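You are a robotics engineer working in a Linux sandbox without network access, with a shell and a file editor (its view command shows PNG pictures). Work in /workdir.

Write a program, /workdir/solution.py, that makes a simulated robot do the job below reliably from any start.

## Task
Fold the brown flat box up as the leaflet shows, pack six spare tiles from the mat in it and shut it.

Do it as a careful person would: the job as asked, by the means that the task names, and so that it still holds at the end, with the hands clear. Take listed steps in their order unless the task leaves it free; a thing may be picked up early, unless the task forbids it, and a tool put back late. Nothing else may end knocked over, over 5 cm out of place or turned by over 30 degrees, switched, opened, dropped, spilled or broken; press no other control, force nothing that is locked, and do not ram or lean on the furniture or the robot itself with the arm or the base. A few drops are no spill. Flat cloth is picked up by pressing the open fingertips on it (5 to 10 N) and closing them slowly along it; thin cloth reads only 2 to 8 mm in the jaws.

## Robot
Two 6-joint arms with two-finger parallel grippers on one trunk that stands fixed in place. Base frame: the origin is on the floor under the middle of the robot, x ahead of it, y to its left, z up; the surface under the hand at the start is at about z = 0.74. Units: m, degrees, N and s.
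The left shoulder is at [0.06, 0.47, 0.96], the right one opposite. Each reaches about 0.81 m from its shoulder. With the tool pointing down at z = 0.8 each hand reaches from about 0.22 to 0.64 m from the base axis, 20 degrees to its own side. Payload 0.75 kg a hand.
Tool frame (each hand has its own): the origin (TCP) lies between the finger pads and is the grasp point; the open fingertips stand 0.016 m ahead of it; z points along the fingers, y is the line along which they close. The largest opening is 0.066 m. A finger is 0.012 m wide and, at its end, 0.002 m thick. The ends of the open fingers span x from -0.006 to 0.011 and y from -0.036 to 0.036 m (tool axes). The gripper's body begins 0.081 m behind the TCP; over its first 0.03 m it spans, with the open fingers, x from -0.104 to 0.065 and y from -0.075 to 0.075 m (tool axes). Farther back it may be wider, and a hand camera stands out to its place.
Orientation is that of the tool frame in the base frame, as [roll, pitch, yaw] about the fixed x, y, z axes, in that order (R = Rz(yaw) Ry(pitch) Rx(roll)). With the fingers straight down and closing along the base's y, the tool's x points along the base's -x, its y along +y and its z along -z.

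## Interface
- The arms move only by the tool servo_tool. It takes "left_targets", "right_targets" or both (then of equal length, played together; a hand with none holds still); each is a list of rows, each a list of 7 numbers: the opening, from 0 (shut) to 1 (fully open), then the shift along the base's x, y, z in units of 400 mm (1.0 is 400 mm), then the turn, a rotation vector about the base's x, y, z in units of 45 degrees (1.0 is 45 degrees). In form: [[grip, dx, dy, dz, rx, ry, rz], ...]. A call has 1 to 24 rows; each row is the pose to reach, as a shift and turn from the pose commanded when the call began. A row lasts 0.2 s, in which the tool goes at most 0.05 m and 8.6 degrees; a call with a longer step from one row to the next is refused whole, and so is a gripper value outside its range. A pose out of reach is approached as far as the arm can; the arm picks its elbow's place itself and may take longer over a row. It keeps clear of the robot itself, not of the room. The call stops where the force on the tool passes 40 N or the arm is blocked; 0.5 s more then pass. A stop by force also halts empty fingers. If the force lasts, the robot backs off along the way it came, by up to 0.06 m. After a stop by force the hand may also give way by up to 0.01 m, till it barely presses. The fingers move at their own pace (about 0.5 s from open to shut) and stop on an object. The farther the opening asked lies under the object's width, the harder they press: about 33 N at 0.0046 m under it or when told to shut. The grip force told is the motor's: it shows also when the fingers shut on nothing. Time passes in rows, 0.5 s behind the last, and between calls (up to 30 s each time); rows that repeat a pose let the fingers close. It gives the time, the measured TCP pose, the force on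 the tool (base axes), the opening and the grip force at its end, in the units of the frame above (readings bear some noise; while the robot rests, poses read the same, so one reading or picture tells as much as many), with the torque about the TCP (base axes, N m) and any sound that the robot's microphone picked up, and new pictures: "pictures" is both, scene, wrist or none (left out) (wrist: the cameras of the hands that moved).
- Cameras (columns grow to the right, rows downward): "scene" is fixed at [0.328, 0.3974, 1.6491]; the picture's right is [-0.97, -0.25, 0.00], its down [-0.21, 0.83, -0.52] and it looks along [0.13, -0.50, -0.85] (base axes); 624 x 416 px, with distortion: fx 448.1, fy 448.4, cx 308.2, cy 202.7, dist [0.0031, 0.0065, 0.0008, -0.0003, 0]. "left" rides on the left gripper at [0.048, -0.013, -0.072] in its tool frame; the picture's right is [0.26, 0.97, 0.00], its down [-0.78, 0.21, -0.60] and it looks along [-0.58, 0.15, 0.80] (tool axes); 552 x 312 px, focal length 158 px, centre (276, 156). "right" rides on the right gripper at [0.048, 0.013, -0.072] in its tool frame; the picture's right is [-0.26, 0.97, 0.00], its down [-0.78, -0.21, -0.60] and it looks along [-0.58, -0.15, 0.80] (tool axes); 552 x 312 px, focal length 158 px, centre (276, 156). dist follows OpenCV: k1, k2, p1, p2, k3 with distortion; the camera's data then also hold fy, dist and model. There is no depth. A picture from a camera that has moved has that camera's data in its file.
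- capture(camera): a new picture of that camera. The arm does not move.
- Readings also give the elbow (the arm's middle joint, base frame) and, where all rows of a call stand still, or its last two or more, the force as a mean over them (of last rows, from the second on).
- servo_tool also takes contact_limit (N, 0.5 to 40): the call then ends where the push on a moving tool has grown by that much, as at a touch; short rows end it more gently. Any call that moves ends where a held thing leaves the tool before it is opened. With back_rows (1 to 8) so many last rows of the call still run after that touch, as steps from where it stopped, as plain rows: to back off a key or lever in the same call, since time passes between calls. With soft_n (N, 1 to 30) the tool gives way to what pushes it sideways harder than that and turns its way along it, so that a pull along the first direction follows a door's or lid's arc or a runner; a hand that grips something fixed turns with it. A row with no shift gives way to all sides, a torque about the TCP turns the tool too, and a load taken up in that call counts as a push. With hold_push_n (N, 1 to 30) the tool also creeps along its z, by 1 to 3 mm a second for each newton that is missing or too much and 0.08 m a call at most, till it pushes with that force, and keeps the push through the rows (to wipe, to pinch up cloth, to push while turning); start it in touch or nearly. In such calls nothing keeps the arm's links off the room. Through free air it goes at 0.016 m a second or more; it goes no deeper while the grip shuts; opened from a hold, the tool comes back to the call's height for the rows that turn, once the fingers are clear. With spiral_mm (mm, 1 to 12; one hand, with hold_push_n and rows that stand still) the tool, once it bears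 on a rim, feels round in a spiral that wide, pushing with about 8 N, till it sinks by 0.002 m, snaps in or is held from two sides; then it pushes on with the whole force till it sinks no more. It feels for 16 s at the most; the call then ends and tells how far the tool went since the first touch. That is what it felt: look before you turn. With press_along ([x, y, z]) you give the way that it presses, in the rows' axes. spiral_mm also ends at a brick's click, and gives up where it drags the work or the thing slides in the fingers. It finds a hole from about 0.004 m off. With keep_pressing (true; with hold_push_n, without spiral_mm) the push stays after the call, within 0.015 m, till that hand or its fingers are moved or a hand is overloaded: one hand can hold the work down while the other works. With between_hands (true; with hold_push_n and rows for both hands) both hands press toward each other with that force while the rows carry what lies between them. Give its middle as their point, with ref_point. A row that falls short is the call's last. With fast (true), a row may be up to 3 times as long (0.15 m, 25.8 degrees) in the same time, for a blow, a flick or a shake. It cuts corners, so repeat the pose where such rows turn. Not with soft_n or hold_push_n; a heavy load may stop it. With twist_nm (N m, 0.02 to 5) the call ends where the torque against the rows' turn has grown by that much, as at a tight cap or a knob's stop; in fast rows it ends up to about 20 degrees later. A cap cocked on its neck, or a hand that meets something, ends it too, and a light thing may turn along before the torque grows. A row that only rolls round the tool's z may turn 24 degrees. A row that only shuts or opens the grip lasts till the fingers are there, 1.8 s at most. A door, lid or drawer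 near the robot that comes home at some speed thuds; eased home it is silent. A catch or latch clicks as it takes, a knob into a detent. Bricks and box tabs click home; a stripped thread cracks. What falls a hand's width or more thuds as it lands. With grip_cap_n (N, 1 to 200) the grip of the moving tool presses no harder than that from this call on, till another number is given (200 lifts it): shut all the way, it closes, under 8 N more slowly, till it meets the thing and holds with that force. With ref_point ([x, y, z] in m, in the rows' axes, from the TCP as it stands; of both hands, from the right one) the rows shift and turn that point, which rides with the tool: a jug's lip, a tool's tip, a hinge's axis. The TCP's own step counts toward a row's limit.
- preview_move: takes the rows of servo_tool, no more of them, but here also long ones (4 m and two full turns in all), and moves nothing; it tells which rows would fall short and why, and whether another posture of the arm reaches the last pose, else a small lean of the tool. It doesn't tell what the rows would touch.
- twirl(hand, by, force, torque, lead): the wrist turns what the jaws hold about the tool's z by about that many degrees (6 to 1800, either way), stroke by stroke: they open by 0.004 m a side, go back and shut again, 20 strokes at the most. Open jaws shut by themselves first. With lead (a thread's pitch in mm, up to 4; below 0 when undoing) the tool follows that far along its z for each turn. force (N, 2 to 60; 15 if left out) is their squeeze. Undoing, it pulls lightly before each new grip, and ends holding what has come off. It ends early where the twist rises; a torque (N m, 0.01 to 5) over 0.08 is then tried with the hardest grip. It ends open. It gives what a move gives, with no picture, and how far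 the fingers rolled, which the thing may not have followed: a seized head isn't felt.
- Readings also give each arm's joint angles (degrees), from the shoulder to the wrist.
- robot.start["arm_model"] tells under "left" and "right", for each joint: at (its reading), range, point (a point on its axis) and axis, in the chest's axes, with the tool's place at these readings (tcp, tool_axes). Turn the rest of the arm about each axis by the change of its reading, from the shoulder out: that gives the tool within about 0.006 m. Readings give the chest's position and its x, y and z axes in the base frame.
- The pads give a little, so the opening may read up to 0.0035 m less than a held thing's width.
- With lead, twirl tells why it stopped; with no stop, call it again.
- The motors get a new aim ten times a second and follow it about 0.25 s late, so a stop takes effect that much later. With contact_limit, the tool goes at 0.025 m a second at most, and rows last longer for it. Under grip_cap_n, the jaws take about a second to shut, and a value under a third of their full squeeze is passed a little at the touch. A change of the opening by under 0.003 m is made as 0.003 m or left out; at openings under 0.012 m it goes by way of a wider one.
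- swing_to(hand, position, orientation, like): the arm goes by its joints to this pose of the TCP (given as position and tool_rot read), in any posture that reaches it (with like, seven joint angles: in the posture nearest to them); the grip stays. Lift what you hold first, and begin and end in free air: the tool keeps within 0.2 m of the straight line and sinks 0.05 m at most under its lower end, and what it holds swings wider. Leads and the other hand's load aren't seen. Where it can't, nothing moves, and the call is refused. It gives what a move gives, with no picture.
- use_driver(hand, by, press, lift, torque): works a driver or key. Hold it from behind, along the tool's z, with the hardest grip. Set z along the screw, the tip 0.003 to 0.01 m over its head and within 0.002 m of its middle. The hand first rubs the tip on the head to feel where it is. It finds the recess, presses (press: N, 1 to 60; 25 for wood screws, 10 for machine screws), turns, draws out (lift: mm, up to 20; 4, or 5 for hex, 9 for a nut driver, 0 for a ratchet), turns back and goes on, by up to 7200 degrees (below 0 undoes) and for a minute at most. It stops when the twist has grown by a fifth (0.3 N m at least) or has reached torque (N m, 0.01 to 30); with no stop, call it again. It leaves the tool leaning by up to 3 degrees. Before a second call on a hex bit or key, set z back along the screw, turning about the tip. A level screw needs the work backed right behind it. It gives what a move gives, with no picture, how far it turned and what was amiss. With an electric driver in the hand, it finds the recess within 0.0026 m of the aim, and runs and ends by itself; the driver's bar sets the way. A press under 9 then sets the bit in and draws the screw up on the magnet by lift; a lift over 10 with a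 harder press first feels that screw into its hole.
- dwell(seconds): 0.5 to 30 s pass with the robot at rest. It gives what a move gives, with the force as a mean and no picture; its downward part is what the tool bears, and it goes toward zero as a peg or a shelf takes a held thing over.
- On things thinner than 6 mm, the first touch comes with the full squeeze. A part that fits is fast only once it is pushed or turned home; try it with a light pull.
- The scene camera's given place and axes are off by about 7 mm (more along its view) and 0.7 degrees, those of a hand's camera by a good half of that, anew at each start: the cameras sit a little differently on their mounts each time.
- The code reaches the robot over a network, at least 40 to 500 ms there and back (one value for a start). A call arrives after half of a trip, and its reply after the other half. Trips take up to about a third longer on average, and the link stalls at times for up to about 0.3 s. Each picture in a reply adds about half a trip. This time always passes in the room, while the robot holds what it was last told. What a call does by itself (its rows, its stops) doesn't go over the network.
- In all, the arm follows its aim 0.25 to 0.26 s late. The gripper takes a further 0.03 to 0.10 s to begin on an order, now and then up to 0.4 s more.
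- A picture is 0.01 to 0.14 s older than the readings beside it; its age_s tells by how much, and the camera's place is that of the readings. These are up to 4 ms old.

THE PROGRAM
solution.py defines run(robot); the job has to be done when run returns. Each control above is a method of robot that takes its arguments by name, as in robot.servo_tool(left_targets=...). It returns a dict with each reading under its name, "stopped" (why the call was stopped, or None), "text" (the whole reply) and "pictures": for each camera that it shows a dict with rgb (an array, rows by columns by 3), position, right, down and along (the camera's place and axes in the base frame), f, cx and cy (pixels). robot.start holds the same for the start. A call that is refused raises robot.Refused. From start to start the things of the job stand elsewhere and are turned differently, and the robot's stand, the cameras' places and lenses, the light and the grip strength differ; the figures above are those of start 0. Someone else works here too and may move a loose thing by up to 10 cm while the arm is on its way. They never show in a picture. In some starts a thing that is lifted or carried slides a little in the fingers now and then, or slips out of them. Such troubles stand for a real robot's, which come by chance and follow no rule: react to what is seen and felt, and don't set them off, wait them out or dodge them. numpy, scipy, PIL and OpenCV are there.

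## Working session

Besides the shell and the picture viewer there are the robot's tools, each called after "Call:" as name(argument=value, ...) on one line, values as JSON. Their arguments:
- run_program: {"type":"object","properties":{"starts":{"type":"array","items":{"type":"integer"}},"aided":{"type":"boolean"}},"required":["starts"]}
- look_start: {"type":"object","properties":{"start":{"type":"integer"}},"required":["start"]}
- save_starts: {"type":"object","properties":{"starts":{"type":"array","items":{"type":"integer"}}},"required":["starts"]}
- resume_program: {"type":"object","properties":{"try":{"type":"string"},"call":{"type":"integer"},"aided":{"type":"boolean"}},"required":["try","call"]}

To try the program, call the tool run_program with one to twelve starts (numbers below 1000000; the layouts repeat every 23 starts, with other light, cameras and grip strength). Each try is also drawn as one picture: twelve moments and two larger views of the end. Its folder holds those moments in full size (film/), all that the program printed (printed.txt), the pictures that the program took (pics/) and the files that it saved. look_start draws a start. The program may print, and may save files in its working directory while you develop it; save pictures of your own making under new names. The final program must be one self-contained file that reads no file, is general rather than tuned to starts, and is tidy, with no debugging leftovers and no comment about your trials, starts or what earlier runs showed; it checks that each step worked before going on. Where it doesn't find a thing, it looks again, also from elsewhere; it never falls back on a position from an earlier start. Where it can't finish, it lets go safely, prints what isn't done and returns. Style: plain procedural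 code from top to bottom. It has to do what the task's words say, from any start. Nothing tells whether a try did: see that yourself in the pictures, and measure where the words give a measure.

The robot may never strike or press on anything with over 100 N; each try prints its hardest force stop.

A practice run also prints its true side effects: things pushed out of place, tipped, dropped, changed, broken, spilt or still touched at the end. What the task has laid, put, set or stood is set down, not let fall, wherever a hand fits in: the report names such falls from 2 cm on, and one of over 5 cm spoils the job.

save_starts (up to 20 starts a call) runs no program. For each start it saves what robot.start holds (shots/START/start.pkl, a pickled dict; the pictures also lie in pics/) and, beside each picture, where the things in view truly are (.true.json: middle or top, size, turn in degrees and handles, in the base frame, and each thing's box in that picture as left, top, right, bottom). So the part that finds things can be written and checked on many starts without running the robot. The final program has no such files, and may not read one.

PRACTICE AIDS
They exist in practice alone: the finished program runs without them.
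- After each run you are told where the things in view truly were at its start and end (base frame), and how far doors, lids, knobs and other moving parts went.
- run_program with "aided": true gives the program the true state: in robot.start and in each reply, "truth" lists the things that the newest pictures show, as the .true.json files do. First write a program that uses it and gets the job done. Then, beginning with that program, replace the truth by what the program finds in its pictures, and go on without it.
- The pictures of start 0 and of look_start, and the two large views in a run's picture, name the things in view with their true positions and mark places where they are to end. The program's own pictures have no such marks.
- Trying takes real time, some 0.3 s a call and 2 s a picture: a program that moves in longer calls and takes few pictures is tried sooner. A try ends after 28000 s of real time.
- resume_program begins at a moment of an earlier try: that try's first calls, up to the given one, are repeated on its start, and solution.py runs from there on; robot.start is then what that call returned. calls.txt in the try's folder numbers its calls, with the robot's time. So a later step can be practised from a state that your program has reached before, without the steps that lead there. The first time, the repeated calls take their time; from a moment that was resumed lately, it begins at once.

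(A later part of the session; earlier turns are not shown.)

```bash
cd /workdir; ls; wc -l src/*; cat mk.sh; cat final.py
```

```text
__pycache__
b1.py
b2.py
b2.sh
b3.py
bench.py
brief.sh
c_job_old.py
caps.py
checks.py
chk_pose.py
d5.pkl
dbg.py
ed.py
exp.py
exp_full.py
exp_main.py
exp_ratchet.py
exp_sab.py
final.py
final_v1.py
final_v2.py
fits.py
forces.py
geo0.py
kin.py
lastcheck.py
lib0.py
logio.py
m1.py
m1a.txt
m2.py
m3.py
m4.py
m5.py
ma.pkl
mb.pkl
mk.sh
model0.py
off.py
pics
q1.py
q2.pkl
q2.py
q3.py
q4.py
q5.py
q6.py
rounds.py
runs
scan.py
scan2.py
scan3.py
scan4.py
scan5.py
scan6.py
set1.pkl
sheet.py
shirt.py
shirt2.py
shirt3.py
shots
sides.py
solution.py
span.py
src
src_bak_071
src_bak_078
src_bak_079
src_bak_086
src_bak_089
src_bak_091
src_bak_094
src_bak_096
src_bak_097
src_bak_099
start0
t1.py
t10.py
t11.py
t12.py
t13.py
t14.py
t15.py
t16.py
t17.py
t18.py
t19.py
t2.py
t20.py
t21.py
t22.py
t3.py
t4.py
t5.py
t6.py
t7.py
t8.py
t9.py
tools.py
tr.py
v
vant.py
vis.py
   279 src/a_vis.py
   574 src/b_rig.py
   614 src/c_job.py
   267 src/d_tiles.py
   110 src/dev.py
   212 src/e_lid.py
   108 src/f_run.py
  2164 total
cd /workdir; cat src/[a-z]_*.py src/dev.py ${1:-exp.py} > solution.py; python3 -c "import solution"
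"""Builds the final solution.py from src/ (dev only)."""
import ast,glob,io,re,tokenize,builtins,symtable,sys
W=120
src=''.join(open(f).read() for f in sorted(glob.glob('src/[a-f]_*.py')))
src=''.join(l for l in src.splitlines(True) if '#dev' not in l)
src=re.sub(r'\n{4,}','\n\n\n',src).rstrip()+'\n'
plain=src
COST={',':0,'for':-3,'if':-1,'else':1,'or':1,'and':2,'|':3,'&':3,'+':4,'-':4,'<':4,'>':4,'*':8,'/':8,'@':8}
def breaks(src):
    """per line: (column, cost, column of the open bracket's content or None, line of that bracket)"""
    out={}; stack=[]; prev=None; lam=[]
    T=[t for t in tokenize.generate_tokens(io.StringIO(src).readline) if t.type not in (tokenize.NL,tokenize.COMMENT)]
    for t in T:
        if stack and prev.end[0]==t.start[0] and t.start[1]>prev.end[1]:
            c=None
            if prev.string==',' and t.string not in ')]}': c=0
            elif t.string in COST and t.string!=',' and (prev.type in (tokenize.NAME,tokenize.NUMBER,tokenize.STRING) or prev.string in ')]}') and prev.string not in ('in','if','else','and','or','not','return'): c=COST[t.string]
            if c is not None and not (stack[-1][2] and prev.string==','): out.setdefault(t.start[0],[]).append((t.start[1],c+7*len(stack)+(25 if stack[-1][3] else 0),stack[-1][:2]))
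        if t.type==tokenize.OP and t.string in '([{': stack.append([t.start[0],t.end[1],False,t.string=='[' and (prev.type==tokenize.NAME and prev.string not in ('in','return','else','c_','r_') or prev.string in ')]') and prev.end==t.start])
        elif t.type==tokenize.OP and t.string in ')]}': stack.pop()
        elif stack and t.string in ('for','lambda'): stack[-1][2]=True
        elif stack and t.string in ('in',':'): stack[-1][2]=False
        prev=t
    return out
def layouts(line,no,cands,lines):
    import itertools
    best=None; base=len(line)-len(line.lstrip())
    for k in (1,2,3):
        for combo in itertools.combinations(cands,k):
            parts=[]; shifts=[(0,0)]; start=0; indent=None; ok=True; cost=14*k
            for col,c,(bl,bc) in combo:
                parts.append((' '*indent if indent is not None else '')+line[start:col].rstrip())
                indent=bc+([s for at,s in shifts if at<bc] or [0])[-1] if bl==no else bc
                shifts.append((col,indent-col)); start=col; cost+=c+max(0,indent-60)*.3
            parts.append(' '*indent+line[start:])
            if max(map(len,parts))>W: continue
            cost+=sum(max(0,14-len(p.strip())) for p in parts)*.4+(W-len(parts[0]))*.02
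            if best is None or cost<best[0]: best=cost,parts
    return best
def parenthesized(src,no):
    for s in ast.walk(ast.parse(src)):
        v=getattr(s,'test',None) if isinstance(s,(ast.If,ast.While)) else s.value if isinstance(s,(ast.Assign,ast.Return,ast.AugAssign)) else None
        if isinstance(v,ast.Lambda): v=v.body
        if v is not None and v.lineno==v.end_lineno==no and isinstance(v,(ast.BinOp,ast.BoolOp,ast.IfExp,ast.Compare,ast.Tuple)):
            L=src.split('\n'); l=L[no-1]; L[no-1]=l[:v.col_offset]+'('+l[v.col_offset:v.end_col_offset]+')'+l[v.end_col_offset:]
            return '\n'.join(L)
def untupled(src,no):
    for s in ast.walk(ast.parse(src)):
        if isinstance(s,ast.Assign) and s.lineno==s.end_lineno==no and isinstance(s.targets[0],ast.Tuple) and isinstance(s.value,ast.Tuple) and len(s.targets[0].elts)==len(s.value.elts):
            names=[{ast.unparse(n) for n in ast.walk(t) if isinstance(n,(ast.Name,ast.Attribute)) and isinstance(n.ctx,ast.Store)} for t in s.targets[0].elts]
            used=[{ast.unparse(n) for n in ast.walk(v) if isinstance(n,(ast.Name,ast.Attribute))} for v in s.value.elts]
            if any(names[i]&used[j] for j in range(len(used)) for i in range(j)): continue
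            L=src.split('\n'); L[no-1:no]=[' '*s.col_offset+ast.get_source_segment(src,t)+' = '+ast.get_source_segment(src,v) for t,v in zip(s.targets[0].elts,s.value.elts)]
            return '\n'.join(L)
for no in range(src.count('\n'),0,-1):
    if len(src.split('\n')[no-1])>W: src=untupled(src,no) or src
import textwrap
def redoc(m):
    text=m.group(0)
    if max(map(len,text.split('\n')))<=W: return text
    flat=' '.join(text.split())
    for cut in sorted((x.end() for x in re.finditer(r'[.;:] ',flat)),key=lambda i:(flat[i-2]!='.',abs(i-len(flat)/2))):
        if max(cut,len(flat)-cut)+4<=W and min(cut,len(flat)-cut)>18: return '    '+flat[:cut].rstrip()+'\n    '+flat[cut:]
    return textwrap.fill(flat,W-12,initial_indent='    ',subsequent_indent='    ')
src=re.sub(r'(?ms)^    """.*?"""$',redoc,src)
plain=src; no=1; left=[]
while no<=src.count('\n'):
    L=src.split('\n'); line=L[no-1]
    if len(line)>W:
        options=[]
        for extra,s in ((0,src),(3,parenthesized(src,no))):
            if s:
                b=layouts(s.split('\n')[no-1],no,breaks(s).get(no,[]),L)
                if b: options.append((b[0]+extra,b[1]))
        if options: L[no-1:no]=min(options)[1]; src='\n'.join(L)
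        else: left.append(line)
    no+=1
assert ast.dump(ast.parse(src))==ast.dump(ast.parse(plain))
for l in left: print('LONG',len(l),l)
top=symtable.symtable(src,'s','exec'); known={s.get_name() for s in top.get_symbols() if s.is_assigned() or s.is_imported()}|set(dir(builtins))
def walk(t):
    for s in t.get_symbols():
        if s.is_global() and s.is_referenced() and s.get_name() not in known: print('UNDEFINED',t.get_name(),s.get_name())
    for c in t.get_children(): walk(c)
walk(top)
open(sys.argv[1] if len(sys.argv)>1 else 'solution.py','w').write(src); print(src.count('\n'),'lines')
```

```bash
cd /workdir; cat src/c_job.py
```

```text
# ---------------------------------------------------------------- poses and looks
CAMERA_SIDE = (1, -1)
HOOK = ('rim', 'inner')
WORK = (412, -210, 207)
FRONT_WORK = (388, -205, 210)
ROLL_WORK = (384, -202, 203)


def tool_pose(point, z, y, at=TIP):
    """The hand's pose with its point at on this point, its fingers along z and closing along y."""
    z = unit(z)
    y = unit(np.asarray(y, float) - z * (z @ y))
    R = np.c_[np.cross(y, z), y, z]
    return frame(np.asarray(point, float) - R @ at, R)


def hinge_frame(rig, name):
    """Origin on the middle of the hinge, x along the flap as it lies flat, z up from the panel that carries it."""
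    parent, at, axis, _ = PANELS[name]
    out = np.array([-axis[1], axis[0], 0.0])
    return box_pose(rig) @ panel_frames(fold_angles(rig))[parent] @ frame([*at, 0], np.c_[out, np.cross([0, 0, 1], out), [0, 0, 1]])


def across(x, z, axis, flip, gap=0, y=0, skew=0):
    """A hand that closes across a hinge, in the hinge's frame: inner fingertip at x, y, z; at axis 90 upright, over 90 leaning inward."""
    a = np.radians(axis)
    closing = flip * np.array([-np.sin(a), 0, np.cos(a)])
    return tool_pose([x, y, z], turn(closing * flip * skew) @ [-np.cos(a), 0, -np.sin(a)], closing, TIP + [0, flip * gap / 2, 0])


def fingertip(rig, hand, side=0):
    return apply(true_pose(rig, hand), TIP + [0, side * rig.arms[hand].gap / 2, 0])


def angle_of(rig, name):
    return rig.state[SLOT[name]]


def inspect(rig, hand, shift=3, twist=1.5, guesses=({},), least=0.5, tested=(), **folds):
    """Looks at the box, which may have moved by about this much, with a hand's camera."""
    for name, spread in folds.items():
        doubt(rig, name, spread)
    for scale in (1, 3):
        doubt(rig, 'box', [scale * shift, scale * shift, 0, 0, 0, scale * twist])
        trials = best_of(rig, guesses, {hand: look(rig, hand)}, least, tested)
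        if trials:
            return trials
    raise Unfinished('the box was lost from sight')


def shared(hinges, angle):
    return {name: angle / len(hinges) for name in hinges}


def bend_of(rig, hinges):
    return sum(angle_of(rig, name) for name in hinges)


def vantage(rig, hand, hinges, angles, tried):
    """A pose near the hand's present one from which its camera tells best at which of these angles a flap stands.
    It does not lie past the lid's end, where other things may stand."""
    arm, now = rig.arms[hand], aimed_pose(rig, hand)
    picture, clear = arm.view
    shapes = [[panel_frames({**fold_angles(rig), **shared(hinges, angle + more)}) for more in (0, 6)] for angle in angles]
    places = [(frames, *piece_places(frames), piece_places(further)[0]) for frames, further in shapes]

    def worth(T):
        view, values = np.linalg.inv(T @ rig.mounts[hand]) @ box_pose(rig), []
        eye, pixels = np.linalg.inv(view)[:3, 3], lambda points: np.clip(project(picture, apply(view, points)), -99, 999)
        for frames, middle, way, up, further in places:
            at = pixels(middle)
            seen = sample(clear, at) * ~hidden(middle, eye, frames)
            along, shift = pixels(middle + way) - at, pixels(further) - at
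            swept = np.abs(along[:, 0] * shift[:, 1] - along[:, 1] * shift[:, 0])
            telling = np.minimum(swept / (np.linalg.norm(along, axis=1) + 1e-9), 2.5)
            slant = ((eye - middle) * up).sum(1) / np.linalg.norm(eye - middle, axis=1)
            contrast = np.where(slant < -0.15, 1.5, np.where(slant < 0.15, 0.6, 1))
            values.append((seen * telling * contrast).sum() + 0.1 * min(seen.sum(), 90))
        return min(values) + np.mean(values)

    steps, low = range(-105, 106, 35), TABLE + 68 - apply(now, TIP)[2]
    poses = [moved(now, [x, y, low + z]) for x in steps for y in steps for z in (0, 40)]
    poses = [T for T in poses if apply(np.linalg.inv(box_pose(rig)) @ T, TIP)[1] < 270]
    for T in sorted(poses, key=worth, reverse=True):
        q, miss = inverse(arm, T, arm.aim)
        untried = all(np.linalg.norm(T[:3, 3] - U[:3, 3]) > 60 for U in tried)
        if miss < 1 and untried and crowding(rig, hand, [q], FULL_GAP) < 30 and strain(arm, [T], q) < 0.6:
            return T
    return now


def measure(rig, hand, hinges, angles, likely, **folds):
    """Finds near which of these angles a flap stands, looking from other places till one angle stands out.
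    An angle under the likely one needs more evidence."""
    guesses = [{name: (part, 5) for name, part in shared(hinges, angle).items()} for angle in angles]
    grid, tried = np.arange(-3.0, max(angles) + 20), []
    votes = -np.clip((likely - grid) / 4, 0, 7)
    for _ in range(3):
        tried.append(vantage(rig, hand, hinges, angles, tried))
        travel(rig, hand, tried[-1], FULL_GAP)
        trials = inspect(rig, hand, 4, 2.5, guesses, tested=hinges, **folds)
        merits = np.array([merit - ((grid - sum(state[SLOT[name]] for name in hinges)) / 4) ** 2 for merit, state, _ in trials])
        votes = votes + np.maximum(merits.max(0), max(merit for merit, *_ in trials) - 5)
        best = votes.argmax()
        _, rig.state, rig.cov = trials[merits[:, best].argmax()]
        if votes[best] - votes[np.abs(grid - grid[best]) > 12].max() > 4:
            break
    if abs(bend_of(rig, hinges) - grid[best]) > 6:
        for name, part in shared(hinges, grid[best]).items():
            believe(rig, name, part, 4)
    note(rig, hand, 'measured %s %.0f (%d looks)' % (hinges[0], bend_of(rig, hinges), len(tried)))  #dev
    return bend_of(rig, hinges)


def park(rig, hand):
    travel(rig, hand, frame([370, 260, 1000] if hand == 'left' else [300, -400, 950], DOWN), FULL_GAP)


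def find_box(rig, reach, twist):
    """Searches this far around where the box was, and this far turned: with the scene camera, then from above with a hand's."""
    middle, yaws = rig.state[SLOT['box'][:2]].copy(), rig.state[SLOT['box'][5]] + np.arange(-twist, twist, 3.0)
    scene = look(rig, 'scene')
    spots = likely_spots(rig, 'scene', scene, middle, reach, yaws) + [rig.state[SLOT['box']][[0, 1, 5]]]
    for x, y in (spots[0][:2], (420, -100), (420, -280), (340, -180)):
        travel(rig, 'right', frame([np.clip(x, 320, 450), np.clip(y, -330, -90), 960], DOWN), FULL_GAP)
        above = look(rig, 'right')
        guesses = [{'box': ([x, y, TABLE, 0, 0, yaw], [14, 14, 0.3, 0.03, 0.03, 2.5]), **shape}
                   for x, y, yaw in spots + likely_spots(rig, 'right', above, middle, reach, yaws) for shape in rig.shapes]
        if best_of(rig, guesses, {'right': above, 'scene': scene}):
            return inspect(rig, 'right')
    raise Unfinished('the box is not in sight')


def place(rig, hand, T, gap=None):
    go(rig, hand, T, gap)
    settle(rig, hand, T)


def insist(rig, goals, extra, within=2.5, rounds=6):
    """Under a light load, commands the hands beyond their goals, each (pose, opening), till the tips are there."""
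    for _ in range(rounds):
        glide(rig, {hand: [(moved(T, extra[hand]), gap)] for hand, (T, gap) in goals.items()}, pace=(5, 4))
        misses = {hand: apply(T, TIP) - fingertip(rig, hand) for hand, (T, _) in goals.items()}
        print('   miss', {k: v@box_pose(rig)[:3,:3] for k,v in misses.items()}, {k: v@box_pose(rig)[:3,:3] for k,v in extra.items()})  #dev
        if max(np.linalg.norm(miss) for miss in misses.values()) < within:
            return
        for hand, miss in misses.items():
            extra[hand] = np.clip(extra[hand] + miss, -22, 22)


def lead(rig, hand, keys, extra=(0, 0, 0)):
    """Takes the fingertips through keys against a light load. Returns how far the command lies beyond them."""
    extra = {hand: np.array(extra, float)}
    for key in keys:
        insist(rig, {hand: key}, extra, 3.2, 3)
        look2(rig, ['right']); note(rig, hand, 'lean')  #dev
    return extra[hand]


def easiest(rig, hand, options, path):
    """The option whose path suits the arm best; of the easy ones, the first."""
    return min(options, key=lambda option: max(0.3, strain(rig.arms[hand], path(option))))


# ---------------------------------------------------------------- sliding the box
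def carry_along(rig, before, after):
    """The box has gone along with a hand."""
    B = after @ np.linalg.inv(before) @ box_pose(rig)
    slot = SLOT['box']
    rig.state[slot[:2]] = B[:2, 3]
    rig.state[slot[5]] += rotvec(after[:3, :3] @ before[:3, :3].T)[2]


def flat_pose(spot):
    return frame([spot[0], spot[1], TABLE], turn([0, 0, spot[2]]))


def way_to(rig, goal):
    now = rig.state[SLOT['box']][[0, 1, 5]]
    way = np.array(goal, float) - now
    way[2] = (way[2] + 180) % 360 - 180
    return now, way


def clear_of_mat(rig, spot):
    """This spot for the box, shifted to the right as far as the front flap needs while it lies flat."""
    if bend_of(rig, HOOK) > 15 or unsure(rig, 'front'):
        return spot
    picture, xs, ys = look(rig, 'scene'), np.arange(240, 600, 4.0), np.arange(-100, 60, 4.0)
    top = from_above(rig, 'scene', picture, redness(picture), xs, ys, MAT_TOP)
    mat = np.argwhere(cv2.erode((top[..., 0] * top[..., 1] < -0.13).astype(np.uint8), np.ones((2, 2)))) * 4 + (xs[0], ys[0])
    shift = next((shift for shift in range(0, 48, 4) if (np.linalg.norm(mat - spot[:2] + (0, shift), axis=1) < 205).sum() < 3), 48)
    print('shift', shift)  #dev
    return spot[0], spot[1] - shift, *spot[2:]


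def drag_box(rig, goal):
    """Presses two fingertips on the base and drags the blank, unturned, till its middle is at goal."""
    for _ in range(4):
        now, way = way_to(rig, [*goal, 0])
        if np.linalg.norm(way[:2]) < 45:
            return
        grip = easiest(rig, 'right', [tool_pose([0, 0, THICK], [0, 0, -1], turn([0, 0, a]) @ [1, 0, 0]) for a in range(0, 360, 90)],
                       lambda G: [box_pose(rig) @ G, moved(box_pose(rig) @ G, [*way[:2], 0])])
        travel(rig, 'right', moved(box_pose(rig) @ grip, [0, 0, 70]), 66)
        inspect(rig, 'right')
        start, push = box_pose(rig) @ grip, {'right': ([0, 0, -10], TIP)}
        place(rig, 'right', moved(start, [0, 0, 6]))
        go(rig, 'right', start, push=push, rest=1)
        before, end = true_pose(rig, 'right'), moved(start, [*way_to(rig, [*goal, 0])[1][:2], 0])
        go(rig, 'right', end, pace=(10, 4), push=push)
        carry_along(rig, before, true_pose(rig, 'right'))
        go(rig, 'right', moved(end, [0, 0, 70]))
        inspect(rig, 'right', 3 + 0.05 * np.linalg.norm(way[:2]), 3)
        note(rig, 'right', 'dragged')  #dev
    raise Unfinished('the blank would not slide to its place')


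def turning_spot(rig):
    """Where the blank can be turned to its working pose without its lid sweeping into things."""
    _, y, yaw = rig.state[SLOT['box']][[0, 1, 5]]
    return clear_of_mat(rig, (340, np.clip(y, -270, -200)) if yaw % 360 > 240 else WORK[:2])


def move_box(rig, goal, side='sideR'):
    """Pinches a raised side and slides the box to goal: x, y and yaw."""
    goal = clear_of_mat(rig, goal)
    for slack in (1, 1, 1.5, 2.5):
        now, way = way_to(rig, goal)
        if np.linalg.norm(way[:2]) < 10 * slack and abs(way[2]) < 4 * slack:
            return
        via = [(*spot, yaw) for spot in [turning_spot(rig)] for yaw in (now[2], 235)] if now[2] % 360 > 240 else []
        spots = [now + way_to(rig, spot)[1] for spot in (*via, goal)]
        grip = easiest(rig, 'right', [tool_pose([*PANELS[side][1], 25 if rig.packed else 15], [0, 0, -1], [flip, 0, 0]) for flip in CAMERA_SIDE],
                       lambda G: [flat_pose(spot) @ G for spot in (now, *spots)])
        travel(rig, 'right', moved(box_pose(rig) @ grip, [0, 0, 55]), 62)
        inspect(rig, 'right')
        place(rig, 'right', box_pose(rig) @ grip)
        glide(rig, {'right': [(box_pose(rig) @ grip, gap) for gap in (45, 30, 15, 0)]}, rest=2, grip_cap_n=20)
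        before, spots = true_pose(rig, 'right'), [way_to(rig, goal)[0]] + spots
        path = [a + (b - a) * part for a, b in zip(spots, spots[1:]) for part in np.linspace(0, 1, 2 + int(abs(b[2] - a[2]) / 15))[1:]]
        glide(rig, {'right': [(flat_pose(spot) @ grip, 0) for spot in path]}, pace=(10, 4))
        carry_along(rig, before, true_pose(rig, 'right'))
        end = flat_pose(path[-1]) @ grip
        glide(rig, {'right': [(end, 20), (end, 40), (end, 62), (end, 62), (moved(end, [0, 0, 55]), 62)]})
        inspect(rig, 'right', 5, 4, **{side: 1 if bend_of(rig, HOOK) < 165 else 0})
        note(rig, 'right', 'moved')  #dev
    raise Unfinished('the box would not slide to its place')


# ---------------------------------------------------------------- holding the box
def hold_down(rig, hand, spot, lean):
    """Presses the shut fingertips on the flat card at spot, the hand leaning toward the lid by so many degrees."""
    along = turn([-lean, 0, 0]) @ [0, 0, -1]
    grip = easiest(rig, hand, [tool_pose([*spot, THICK], along, closing) for closing in ([1, 0, 0], [-1, 0, 0], [0, 1, 0], [0, -1, 0])],
                   lambda G: [box_pose(rig) @ G])
    travel(rig, hand, moved(box_pose(rig) @ grip, [0, 0, 65]), FULL_GAP)
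    inspect(rig, hand)
    go(rig, hand, aimed_pose(rig, hand), 0, rest=2, grip_cap_n=20)
    place(rig, hand, moved(box_pose(rig) @ grip, [0, 0, 6]))
    go(rig, hand, box_pose(rig) @ grip, push={hand: ([0, 0, -10], TIP)}, rest=1)


def let_go(rig, hand, gap=None, rise=70):
    if gap is not None:
        go(rig, hand, aimed_pose(rig, hand), gap, rest=3)
    go(rig, hand, moved(aimed_pose(rig, hand), [0, 0, rise]))


# ---------------------------------------------------------------- creases
STEEP = 134
# A crease springs back whole from a bend of up to ELASTIC, and keeps this share of what goes beyond.
ELASTIC, KEPT = 11.6, 0.585


def lever(rig, tool, keys, pace=(5, 3), **options):
    """Goes through keys of (axis, expected gap, opening asked)
    while the right hand's inner fingertip presses on the card inside the hinge."""
    arm, (flip, skew) = rig.arms['right'], tool.stance
    poses = [(tool.hinge @ across(-tool.inset, 1.5, axis, flip, gap, skew=skew * max(0, axis - 95) / 37), asked) for axis, gap, asked in keys]
    glide(rig, {'right': poses}, pace=pace, rest=1, push={'right': (tool.hinge[:3, :3] @ tool.push, TIP + [0, flip * arm.gap / 2, 0])}, **options)
    felt = arm.force @ tool.hinge[:3, :3]
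    tool.push = tool.push + 0.6 * (felt - np.clip(felt, [-8, -8, tool.press - 3], [13, 8, tool.press + 3]))


def jaw_gap(inset, length, axis, angle):
    """The opening at which the jaws hold a flap at this angle."""
    a, b = np.radians(axis), np.radians(angle)
    return np.where(b < a, inset * np.sin(a) + length * np.sin(np.minimum(a - b, np.pi / 2)) + 2, inset * np.sin(b) / np.cos(b - a))


def take_edge(rig, tool, axis, span):
    """Sets the fingertips down on either side of a hinge and shuts them on the flap's edge."""
    tool.push, tool.press, wide = np.array([0, 0, -10.0]), 18, min(FULL_GAP, span + 12)
    lever(rig, tool, [(axis, wide, wide)], grip_cap_n=9)
< truncated lines 298-314 >
... the lean reached."""
    arm, tool.press = rig.arms['right'], 26
    tool.push += [0, 0, -6]
    lever(rig, tool, [(axis + 1, arm.gap, arm.gap - 3)])
    asked = arm.gap - clamp / 2.4 - 1.5
    for axis in axis + 1 + 4 * np.arange(1, 6):
        lever(rig, tool, [(axis - 4, arm.gap, asked), (axis, arm.gap, asked)], grip_cap_n=clamp)
        note(rig, 'right', 'tipped')  #dev
    return axis


def fold_over(rig, tool, axis, least):
    """Leans the hand and shuts the jaws step by step on the edge, down to this opening. Returns the lean reached."""
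    arm, tool.press = rig.arms['right'], 24
    for _ in range(12):
        axis, gap = min(STEEP, axis + 9), arm.gap
        asked = max(least, gap - 11) if axis == STEEP else min(gap - 6, max(least, gap - 11))
        lever(rig, tool, [(axis, max(0, gap - 3), asked)], grip_cap_n=9)
        note(rig, 'right', 'lean')  #dev
        if arm.gap < 2 or (axis == STEEP and gap - arm.gap < 2):
            break
    return axis


def lever_path(hinge, stance):
    return [hinge @ across(-20, 0, axis, stance[0], 40, skew=stance[1] * (axis - 95) / 37) for axis in (90, STEEP)]


def lever_stance(rig, name):
    return easiest(rig, 'right', [(flip, skew) for skew in (0, 20, -20) for flip in CAMERA_SIDE], lambda s: lever_path(hinge_frame(rig, name), s))


def crease_flap(rig, hinges, length, wanted, slack, clamp=14, folds=0):
    """With one fingertip inside a hinge and the other at the flap's edge, levers the flap up, stroke by stroke,
    till the jaws can shut on it and fold it so far over that it comes to rest at the wanted angle.
    It is folded over at least so many times."""
    name, stance, aim = hinges[0], lever_stance(rig, hinges[0]), wanted
    pose = lambda inset, z, axis=90: hinge_frame(rig, name) @ across(-inset, z, axis, stance[0], FULL_GAP)
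    angles = range(0, wanted + 26, 11)
    travel(rig, 'right', pose(12, 70), FULL_GAP)
    inspect(rig, 'right')
    angle = bend_of(rig, hinges) and measure(rig, 'right', hinges, angles, bend_of(rig, hinges) - 6)
    for _ in range(9):
        folds -= int(angle > wanted - 14)
        if angle > wanted - slack and folds <= 0:
            return
        reach = aim / KEPT + ELASTIC * len(hinges)
        last_inset = max(24, (length * np.sin(np.radians(reach - STEEP)) + 3) / np.sin(np.radians(STEEP)))
        inset = min(last_inset, FULL_GAP - 5 - length * np.cos(np.radians(angle)))
        axis = level_axis(inset + length) if angle < 8 else 89
        go(rig, 'right', pose(inset, 55, axis), FULL_GAP)
        place(rig, 'right', pose(inset, 20, axis))
        inspect(rig, 'right', 1, 0.5)
        place(rig, 'right', pose(inset, 7, axis))
        tool = SimpleNamespace(hinge=hinge_frame(rig, name), stance=stance, inset=inset)
        believe(rig, name, max(angle_of(rig, name), 10), UNKNOWN)
        try:
            take_edge(rig, tool, axis, inset + length * np.cos(np.radians(angle)))
            if angle < 14:
                axis = break_crease(rig, tool, axis, clamp)
            least = float(jaw_gap(inset, length, STEEP, reach)) - 3 if reach < STEEP else 0
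            leave_edge(rig, tool, fold_over(rig, tool, axis, least))
        except Unfinished:
            print('   STOPPED', rig.robot.n)  #dev
            go(rig, 'right', moved(true_pose(rig, 'right'), [0, 0, 8]), min(FULL_GAP, rig.arms['right'].gap + 12), rest=2)
            go(rig, 'right', pose(inset, 12), FULL_GAP, pace=(6, 4))
        go(rig, 'right', pose(inset, 55))
        angle = measure(rig, 'right', hinges, angles, min(angle + 14, wanted - 8))
        if angle < 8:
            clamp += 2
        if inset == last_inset and angle > min(60, wanted - 14):
            aim += 0.6 * (wanted - angle)
    raise Unfinished('the %s would not take a crease' % name)


def crease_side(rig, name):
    """Folded over twice, a side stands so near upright that the inner wall later passes over its ear."""
    crease_flap(rig, [name], 43.5, 82, 5, folds=2)


def at_ear(name, roll, z, flip):
    """The hand on an ear that is rolled in this far, in the box's frame."""
    sx, sy = (1 if name[-1] == 'R' else -1), (1 if name[0] == 'b' else -1)
    hinge = frame([sx * 101.5, sy * 70.7, z], turn([0, 0, sx * sy * roll]))
    return hinge @ tool_pose([0, sy * 39, 0], [0, 0, -1], [flip, 0, 0])


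def crease_ear(rig, name):
    """Pinches an ear from above near its end and rolls it in so far that it comes to rest square to its side."""
    pose, top = lambda roll, z, flip: box_pose(rig) @ at_ear(name, roll, z, flip), 163
    look_again = lambda likely: measure(rig, 'right', [name], range(0, 90, 14), likely, **{PANELS[name][0]: 2})
    if unsure(rig, name):
        travel(rig, 'right', pose(45, 75, 1), FULL_GAP)
        look_again(0)
    for _ in range(3):
        if angle_of(rig, name) > 78:
            return
        flip = easiest(rig, 'right', CAMERA_SIDE, lambda f: [pose(roll, 25, f) for roll in np.linspace(0, top, 5)])
        start = max(0, angle_of(rig, name))
        travel(rig, 'right', pose(start, 70, flip), 50)
        inspect(rig, 'right')
        place(rig, 'right', pose(start, 25, flip))
        believe(rig, name, 84, UNKNOWN)
        glide(rig, {'right': [(pose(start, 25, flip), gap) for gap in (30, 15, 0)]}, rest=2, grip_cap_n=25)
        note(rig, 'right', 'pinched')  #dev
        glide(rig, {'right': [(pose(roll, 25, flip), 0) for roll in np.linspace(start, top, 12)[1:]]}, pace=(10, 7), rest=1)
        note(rig, 'right', 'rolled')  #dev
        held = pinching(rig, 'right')
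        release = (145, 0), (125, 0), (105, 0), (88, 0), (88, 25), (88, 50)
        glide(rig, {'right': [(pose(roll, 25, flip), gap) for roll, gap in release]}, pace=(10, 7), rest=1)
        go(rig, 'right', pose(88, 75, flip))
        look_again(80 if held else start)
    raise Unfinished('an ear would not take a crease')


def crease_ears(rig, side, x):
    """The left hand holds the blank down while the right creases the two ears of a side."""
    park(rig, 'right')
    hold_down(rig, 'left', (x, -148), -38)
    for name in ('bear' + side, 'fear' + side):
        crease_ear(rig, name)
    let_go(rig, 'left')
    park(rig, 'left')


# ---------------------------------------------------------------- the front wall
def polar(radius, angle, centre=(0, 0)):
    return centre[0] + radius * np.cos(np.radians(angle)), centre[1] + radius * np.sin(np.radians(angle))


# Strokes of the left hand: keys of (x, z, axis, opening) for the lower fingertip in the hinge's frame.
REACH_UNDER = [(101, 7, 56, 66), (82, 8, 56, 66), (62, 13, 55, 66), (56, 18, 54, 50)]
LIFT = [(*polar(20, axis, polar(43, front)), axis, 0) for front, axis in ((0, 54), (16, 57), (32, 61), (48, 65), (62, 68))]
ROLL = [(100, 18, 56, 35), (74, 12, 55, 35), (54, 23, 54, 35), (37, 29, 54, 35), (23, 30, 54, 40), (13, 28, 54, 40), (8, 22, 54, 40), (6, 19, 54, 40)]
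HOLDING_SPOT = (20, -10)
UNROLLED = dict(front=(45, UNKNOWN), rim=(58, 8), inner=(10, 8), fearL=(82, 2), fearR=(82, 2), sideL=(80, 3), sideR=(80, 3))
LAID_OVER = [dict(front=(front, 4), rim=(88, 3), inner=(98 - front, 3)) for front in (64, 74, 84)]
ROLLED = dict(front=(89, 1), rim=(80, 4), inner=(100, 4), fearL=(90, 0.01), fearR=(90, 0.01), sideL=(89, 0.01), sideR=(89, 0.01))


def front_stroke(rig, keys, y):
    """The left hand's poses and openings for the keys of a stroke, at y along the front wall's hinge."""
    hinge = hinge_frame(rig, 'front')
    pose = lambda key, skew: hinge @ across(*key[:3], -1, -key[3], y=y, skew=skew)
    skew = easiest(rig, 'left', (0, 12, -12), lambda skew: [pose(key, skew) for key in (ROLL[0], ROLL[-1], LIFT[0], LIFT[-1])])
    return [(pose(key, skew), key[3]) for key in keys]


def pinching(rig, hand):
    return 1.2 < rig.arms[hand].gap < 6


def lift_front(rig):
    """While the right hand holds the base, the left pinches the raised inner wall and lifts the front wall by it."""
    stroke = lambda *keys: front_stroke(rig, keys, 0)
    hold_down(rig, 'right', HOLDING_SPOT, 31)
    travel(rig, 'left', *stroke((95, 55, 58, 66))[0])
    inspect(rig, 'left')
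    place(rig, 'left', *stroke(REACH_UNDER[0])[0])
    extra = lead(rig, 'left', stroke(*REACH_UNDER[1:]))
    glide(rig, {'left': [(moved(T, extra), gap) for T, gap in stroke((*LIFT[0][:3], 25), LIFT[0])]}, rest=4, grip_cap_n=15)
    look2(rig, ['right']); note(rig, 'left', 'pinched')  #dev
    if rig.arms['left'].gap > 1.2:
        believe(rig, 'front', 30, UNKNOWN)
        lead(rig, 'left', stroke(*LIFT[1:]), extra)
        look2(rig, ['right']); note(rig, 'left', 'lifted')  #dev
    lifted = pinching(rig, 'left')
    release = stroke(*[(*LIFT[2][:3], gap) for gap in (0, 20, 40, 40)], (85, 95, 61, 40))
    glide(rig, {'left': release[0 if lifted else 2:]}, pace=(10, 4))
    park(rig, 'left')
    let_go(rig, 'right')
    look2(rig, ['right']); note(rig, 'left', 'let go')  #dev
    return lifted


def raise_front(rig):
    """Creases the inner wall till the left hand can get under it, and lifts the front wall by it."""
    for count in range(4):
        move_box(rig, FRONT_WORK)
        if not unsure(rig, 'front'):
            crease_flap(rig, HOOK, 47.8, 38 + 8 * count, 16)
            move_box(rig, FRONT_WORK)
        if lift_front(rig):
            return
    raise Unfinished('the front wall would not rise')


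def curl_hook(rig):
    """Pinches the inner wall and the rim down to their root, and curls them inward."""
    flip, skew = lever_stance(rig, 'front')

    def pose(front, axis, gap, out=0):
        x, z = polar(out, axis, polar(40, front))
        return hinge_frame(rig, 'front') @ across(x, z, axis, flip, skew=skew * max(0, axis - 95) / 37), gap

    for axis in (75, 85, 70):
        travel(rig, 'right', *pose(23, axis, FULL_GAP, 72))
        inspect(rig, 'right')
        place(rig, 'right', *pose(23, axis, 56))
        glide(rig, {'right': [pose(23, axis, gap) for gap in (40, 25, 10, 0)]}, rest=4, grip_cap_n=28)
        look2(rig, ['right']); note(rig, 'right', 'deep')  #dev
        held = rig.arms['right'].gap > 1.2
        if held:
            glide(rig, {'right': [pose(*key, 0) for key in np.linspace((23, axis), (27, STEEP), 5)[1:]]}, pace=(6, 4), push={'right': ([0, 0, -7], TIP)}, rest=2)
            look2(rig, ['right']); note(rig, 'right', 'curled')  #dev
            held, axis = pinching(rig, 'right'), 110
            glide(rig, {'right': [pose(35, 122, 0), pose(40, axis, 0)]}, pace=(10, 4))
        glide(rig, {'right': [pose(40, axis, gap, out) for gap, out in ((20, 0), (40, 0), (40, 62))]}, pace=(10, 4))
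        look2(rig, ['right']); note(rig, 'right', 'released')  #dev
        if held:
            return believe(rig, 'rim', 58, 8)
    raise Unfinished('the rim would not take a crease')


def assume(rig, shape):
    for name, belief in shape.items():
        believe(rig, name, *belief)


def roll_hook(rig, short):
    """The left hand pushes the front wall up, lays the inner wall on the ears and keeps it there; the right holds on.
    A first stroke softens the crease, so that the second does not drag the ears inward."""
    stroke = lambda *keys: front_stroke(rig, [(max(x, ROLL[-1][0] + short), *rest) for x, *rest in keys], -50)
    hold_down(rig, 'right', HOLDING_SPOT, 31)
    travel(rig, 'left', *stroke((115, 55, 58, 66))[0])
    inspect(rig, 'left')
    place(rig, 'left', *stroke(ROLL[0])[0])
    lead(rig, 'left', stroke(*ROLL[1:-1]))
    glide(rig, {'left': stroke(*ROLL[-2:1:-1])}, pace=(8, 4))
    extra = lead(rig, 'left', stroke(*ROLL[3:]))
    glide(rig, {'left': [(moved(T, extra), gap) for T, gap in stroke(*[(*ROLL[-1][:3], gap) for gap in (30, 20)])]}, rest=3, grip_cap_n=10)
    look2(rig, ['right', 'left']); note(rig, 'left', 'gripping')  #dev
    assume(rig, dict(LAID_OVER[-1], sideL=(91, 0.01), sideR=(91, 0.01), fearL=(100, UNKNOWN), fearR=(100, UNKNOWN)))
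    let_go(rig, 'right')


def squeeze_wall(rig, shapes=({},)):
    """The right hand comes down astride the front wall and squeezes the inner wall to it. Returns whether that lies close."""
    def pose(y, z, gap, lean=(0, 8)):
        along = turn([*lean, 0]) @ [0, 0, -1]
        return box_pose(rig) @ tool_pose([55, y, z], along, [0, 1, 0], TIP - [0, gap / 2, 0]), gap

    arm = rig.arms['right']
    travel(rig, 'right', *pose(-95, 75, FULL_GAP))
    inspect(rig, 'right', 4, 2, shapes)
    outer, down = max(-46, apply(panel_frames(fold_angles(rig))['inner'], [0, -165, 0])[1]) - 60, {'right': ([0, 0, -2], TIP)}
    place(rig, 'right', *pose(outer, 56, 55))
    for y, z, gap in ((outer, 35, 55), (outer / 2 - 42, 26, 47), (-84, 16, 37), (-83, 4, 35)):
        go(rig, 'right', *pose(y, z, gap), pace=(6, 4), push=down, grip_cap_n=200)
        look2(rig, ['right']); note(rig, 'right', 'down')  #dev
        astride = fingertip(rig, 'right')[2] < TABLE + z + 10
        if not astride or arm.force[2] > 20:
            break
    astride = astride and z < 10
    if astride:
        glide(rig, {'right': [pose(-78, 4, gap) for gap in (28, 22, 16, 8, 0)]}, push=down, rest=3)
    look2(rig, ['right']); note(rig, 'right', 'squeezed')  #dev
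    go(rig, 'left', aimed_pose(rig, 'left'), 50, rest=2)
    go(rig, 'left', aimed_pose(rig, 'left') @ frame([0, 0, -70]))
    park(rig, 'left')
    for _ in range(6):
        if astride and arm.gap > 9.5:
            glide(rig, {'right': [pose(-78, 4, 0, (lean, -1)) for lean in (-8, -8, -8, 12, 12, 12, 0)]}, push=down, rest=2)
            look2(rig, ['right']); note(rig, 'right', 'rocked')  #dev
    close = astride and 5 < arm.gap <= 11
    let_go(rig, 'right', min(FULL_GAP, arm.gap + 24))
    return close


def fold_front(rig):
    """Rolls the inner wall over the ears and down into the box."""
    for short in (1, 4, 7, 2, 10):
        assume(rig, UNROLLED)
        move_box(rig, ROLL_WORK)
        roll_hook(rig, short)
        rolled = squeeze_wall(rig, LAID_OVER)
        assume(rig, ROLLED if rolled else UNROLLED)
        doubt(rig, 'box', [8, 8, 0, 0, 0, 3])
        if rolled:
            return
    raise Unfinished('the inner wall would not roll over')


def seat_tabs(rig):
    """Presses on the rim till the inner wall's tabs click into their slots."""
    pose = lambda z, flip: box_pose(rig) @ tool_pose([0, -69.5, z], [0, 0, -1], [flip, 0, 0])
    flip = easiest(rig, 'right', CAMERA_SIDE, lambda f: [pose(50, f)])
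    for force in (16, 20, 24):
        travel(rig, 'right', pose(85, flip), FULL_GAP)
        inspect(rig, 'right', 5, 3)
        note(rig, 'right', 'above rim')  #dev
        place(rig, 'right', pose(54, flip))
        go(rig, 'right', pose(46, flip), push={'right': ([0, 0, -force], TIP)}, rest=3)
        note(rig, 'right', 'pressed')  #dev
        go(rig, 'right', pose(85, flip))
        note(rig, 'right', 'let go')  #dev
        if rig.clicks >= 2:
            return assume(rig, dict(front=(89.5, 0.01), rim=(87, 0.01), inner=(93, 0.01)))
        if not squeeze_wall(rig):
            fold_front(rig)
    raise Unfinished('the tabs would not click into their slots')
```

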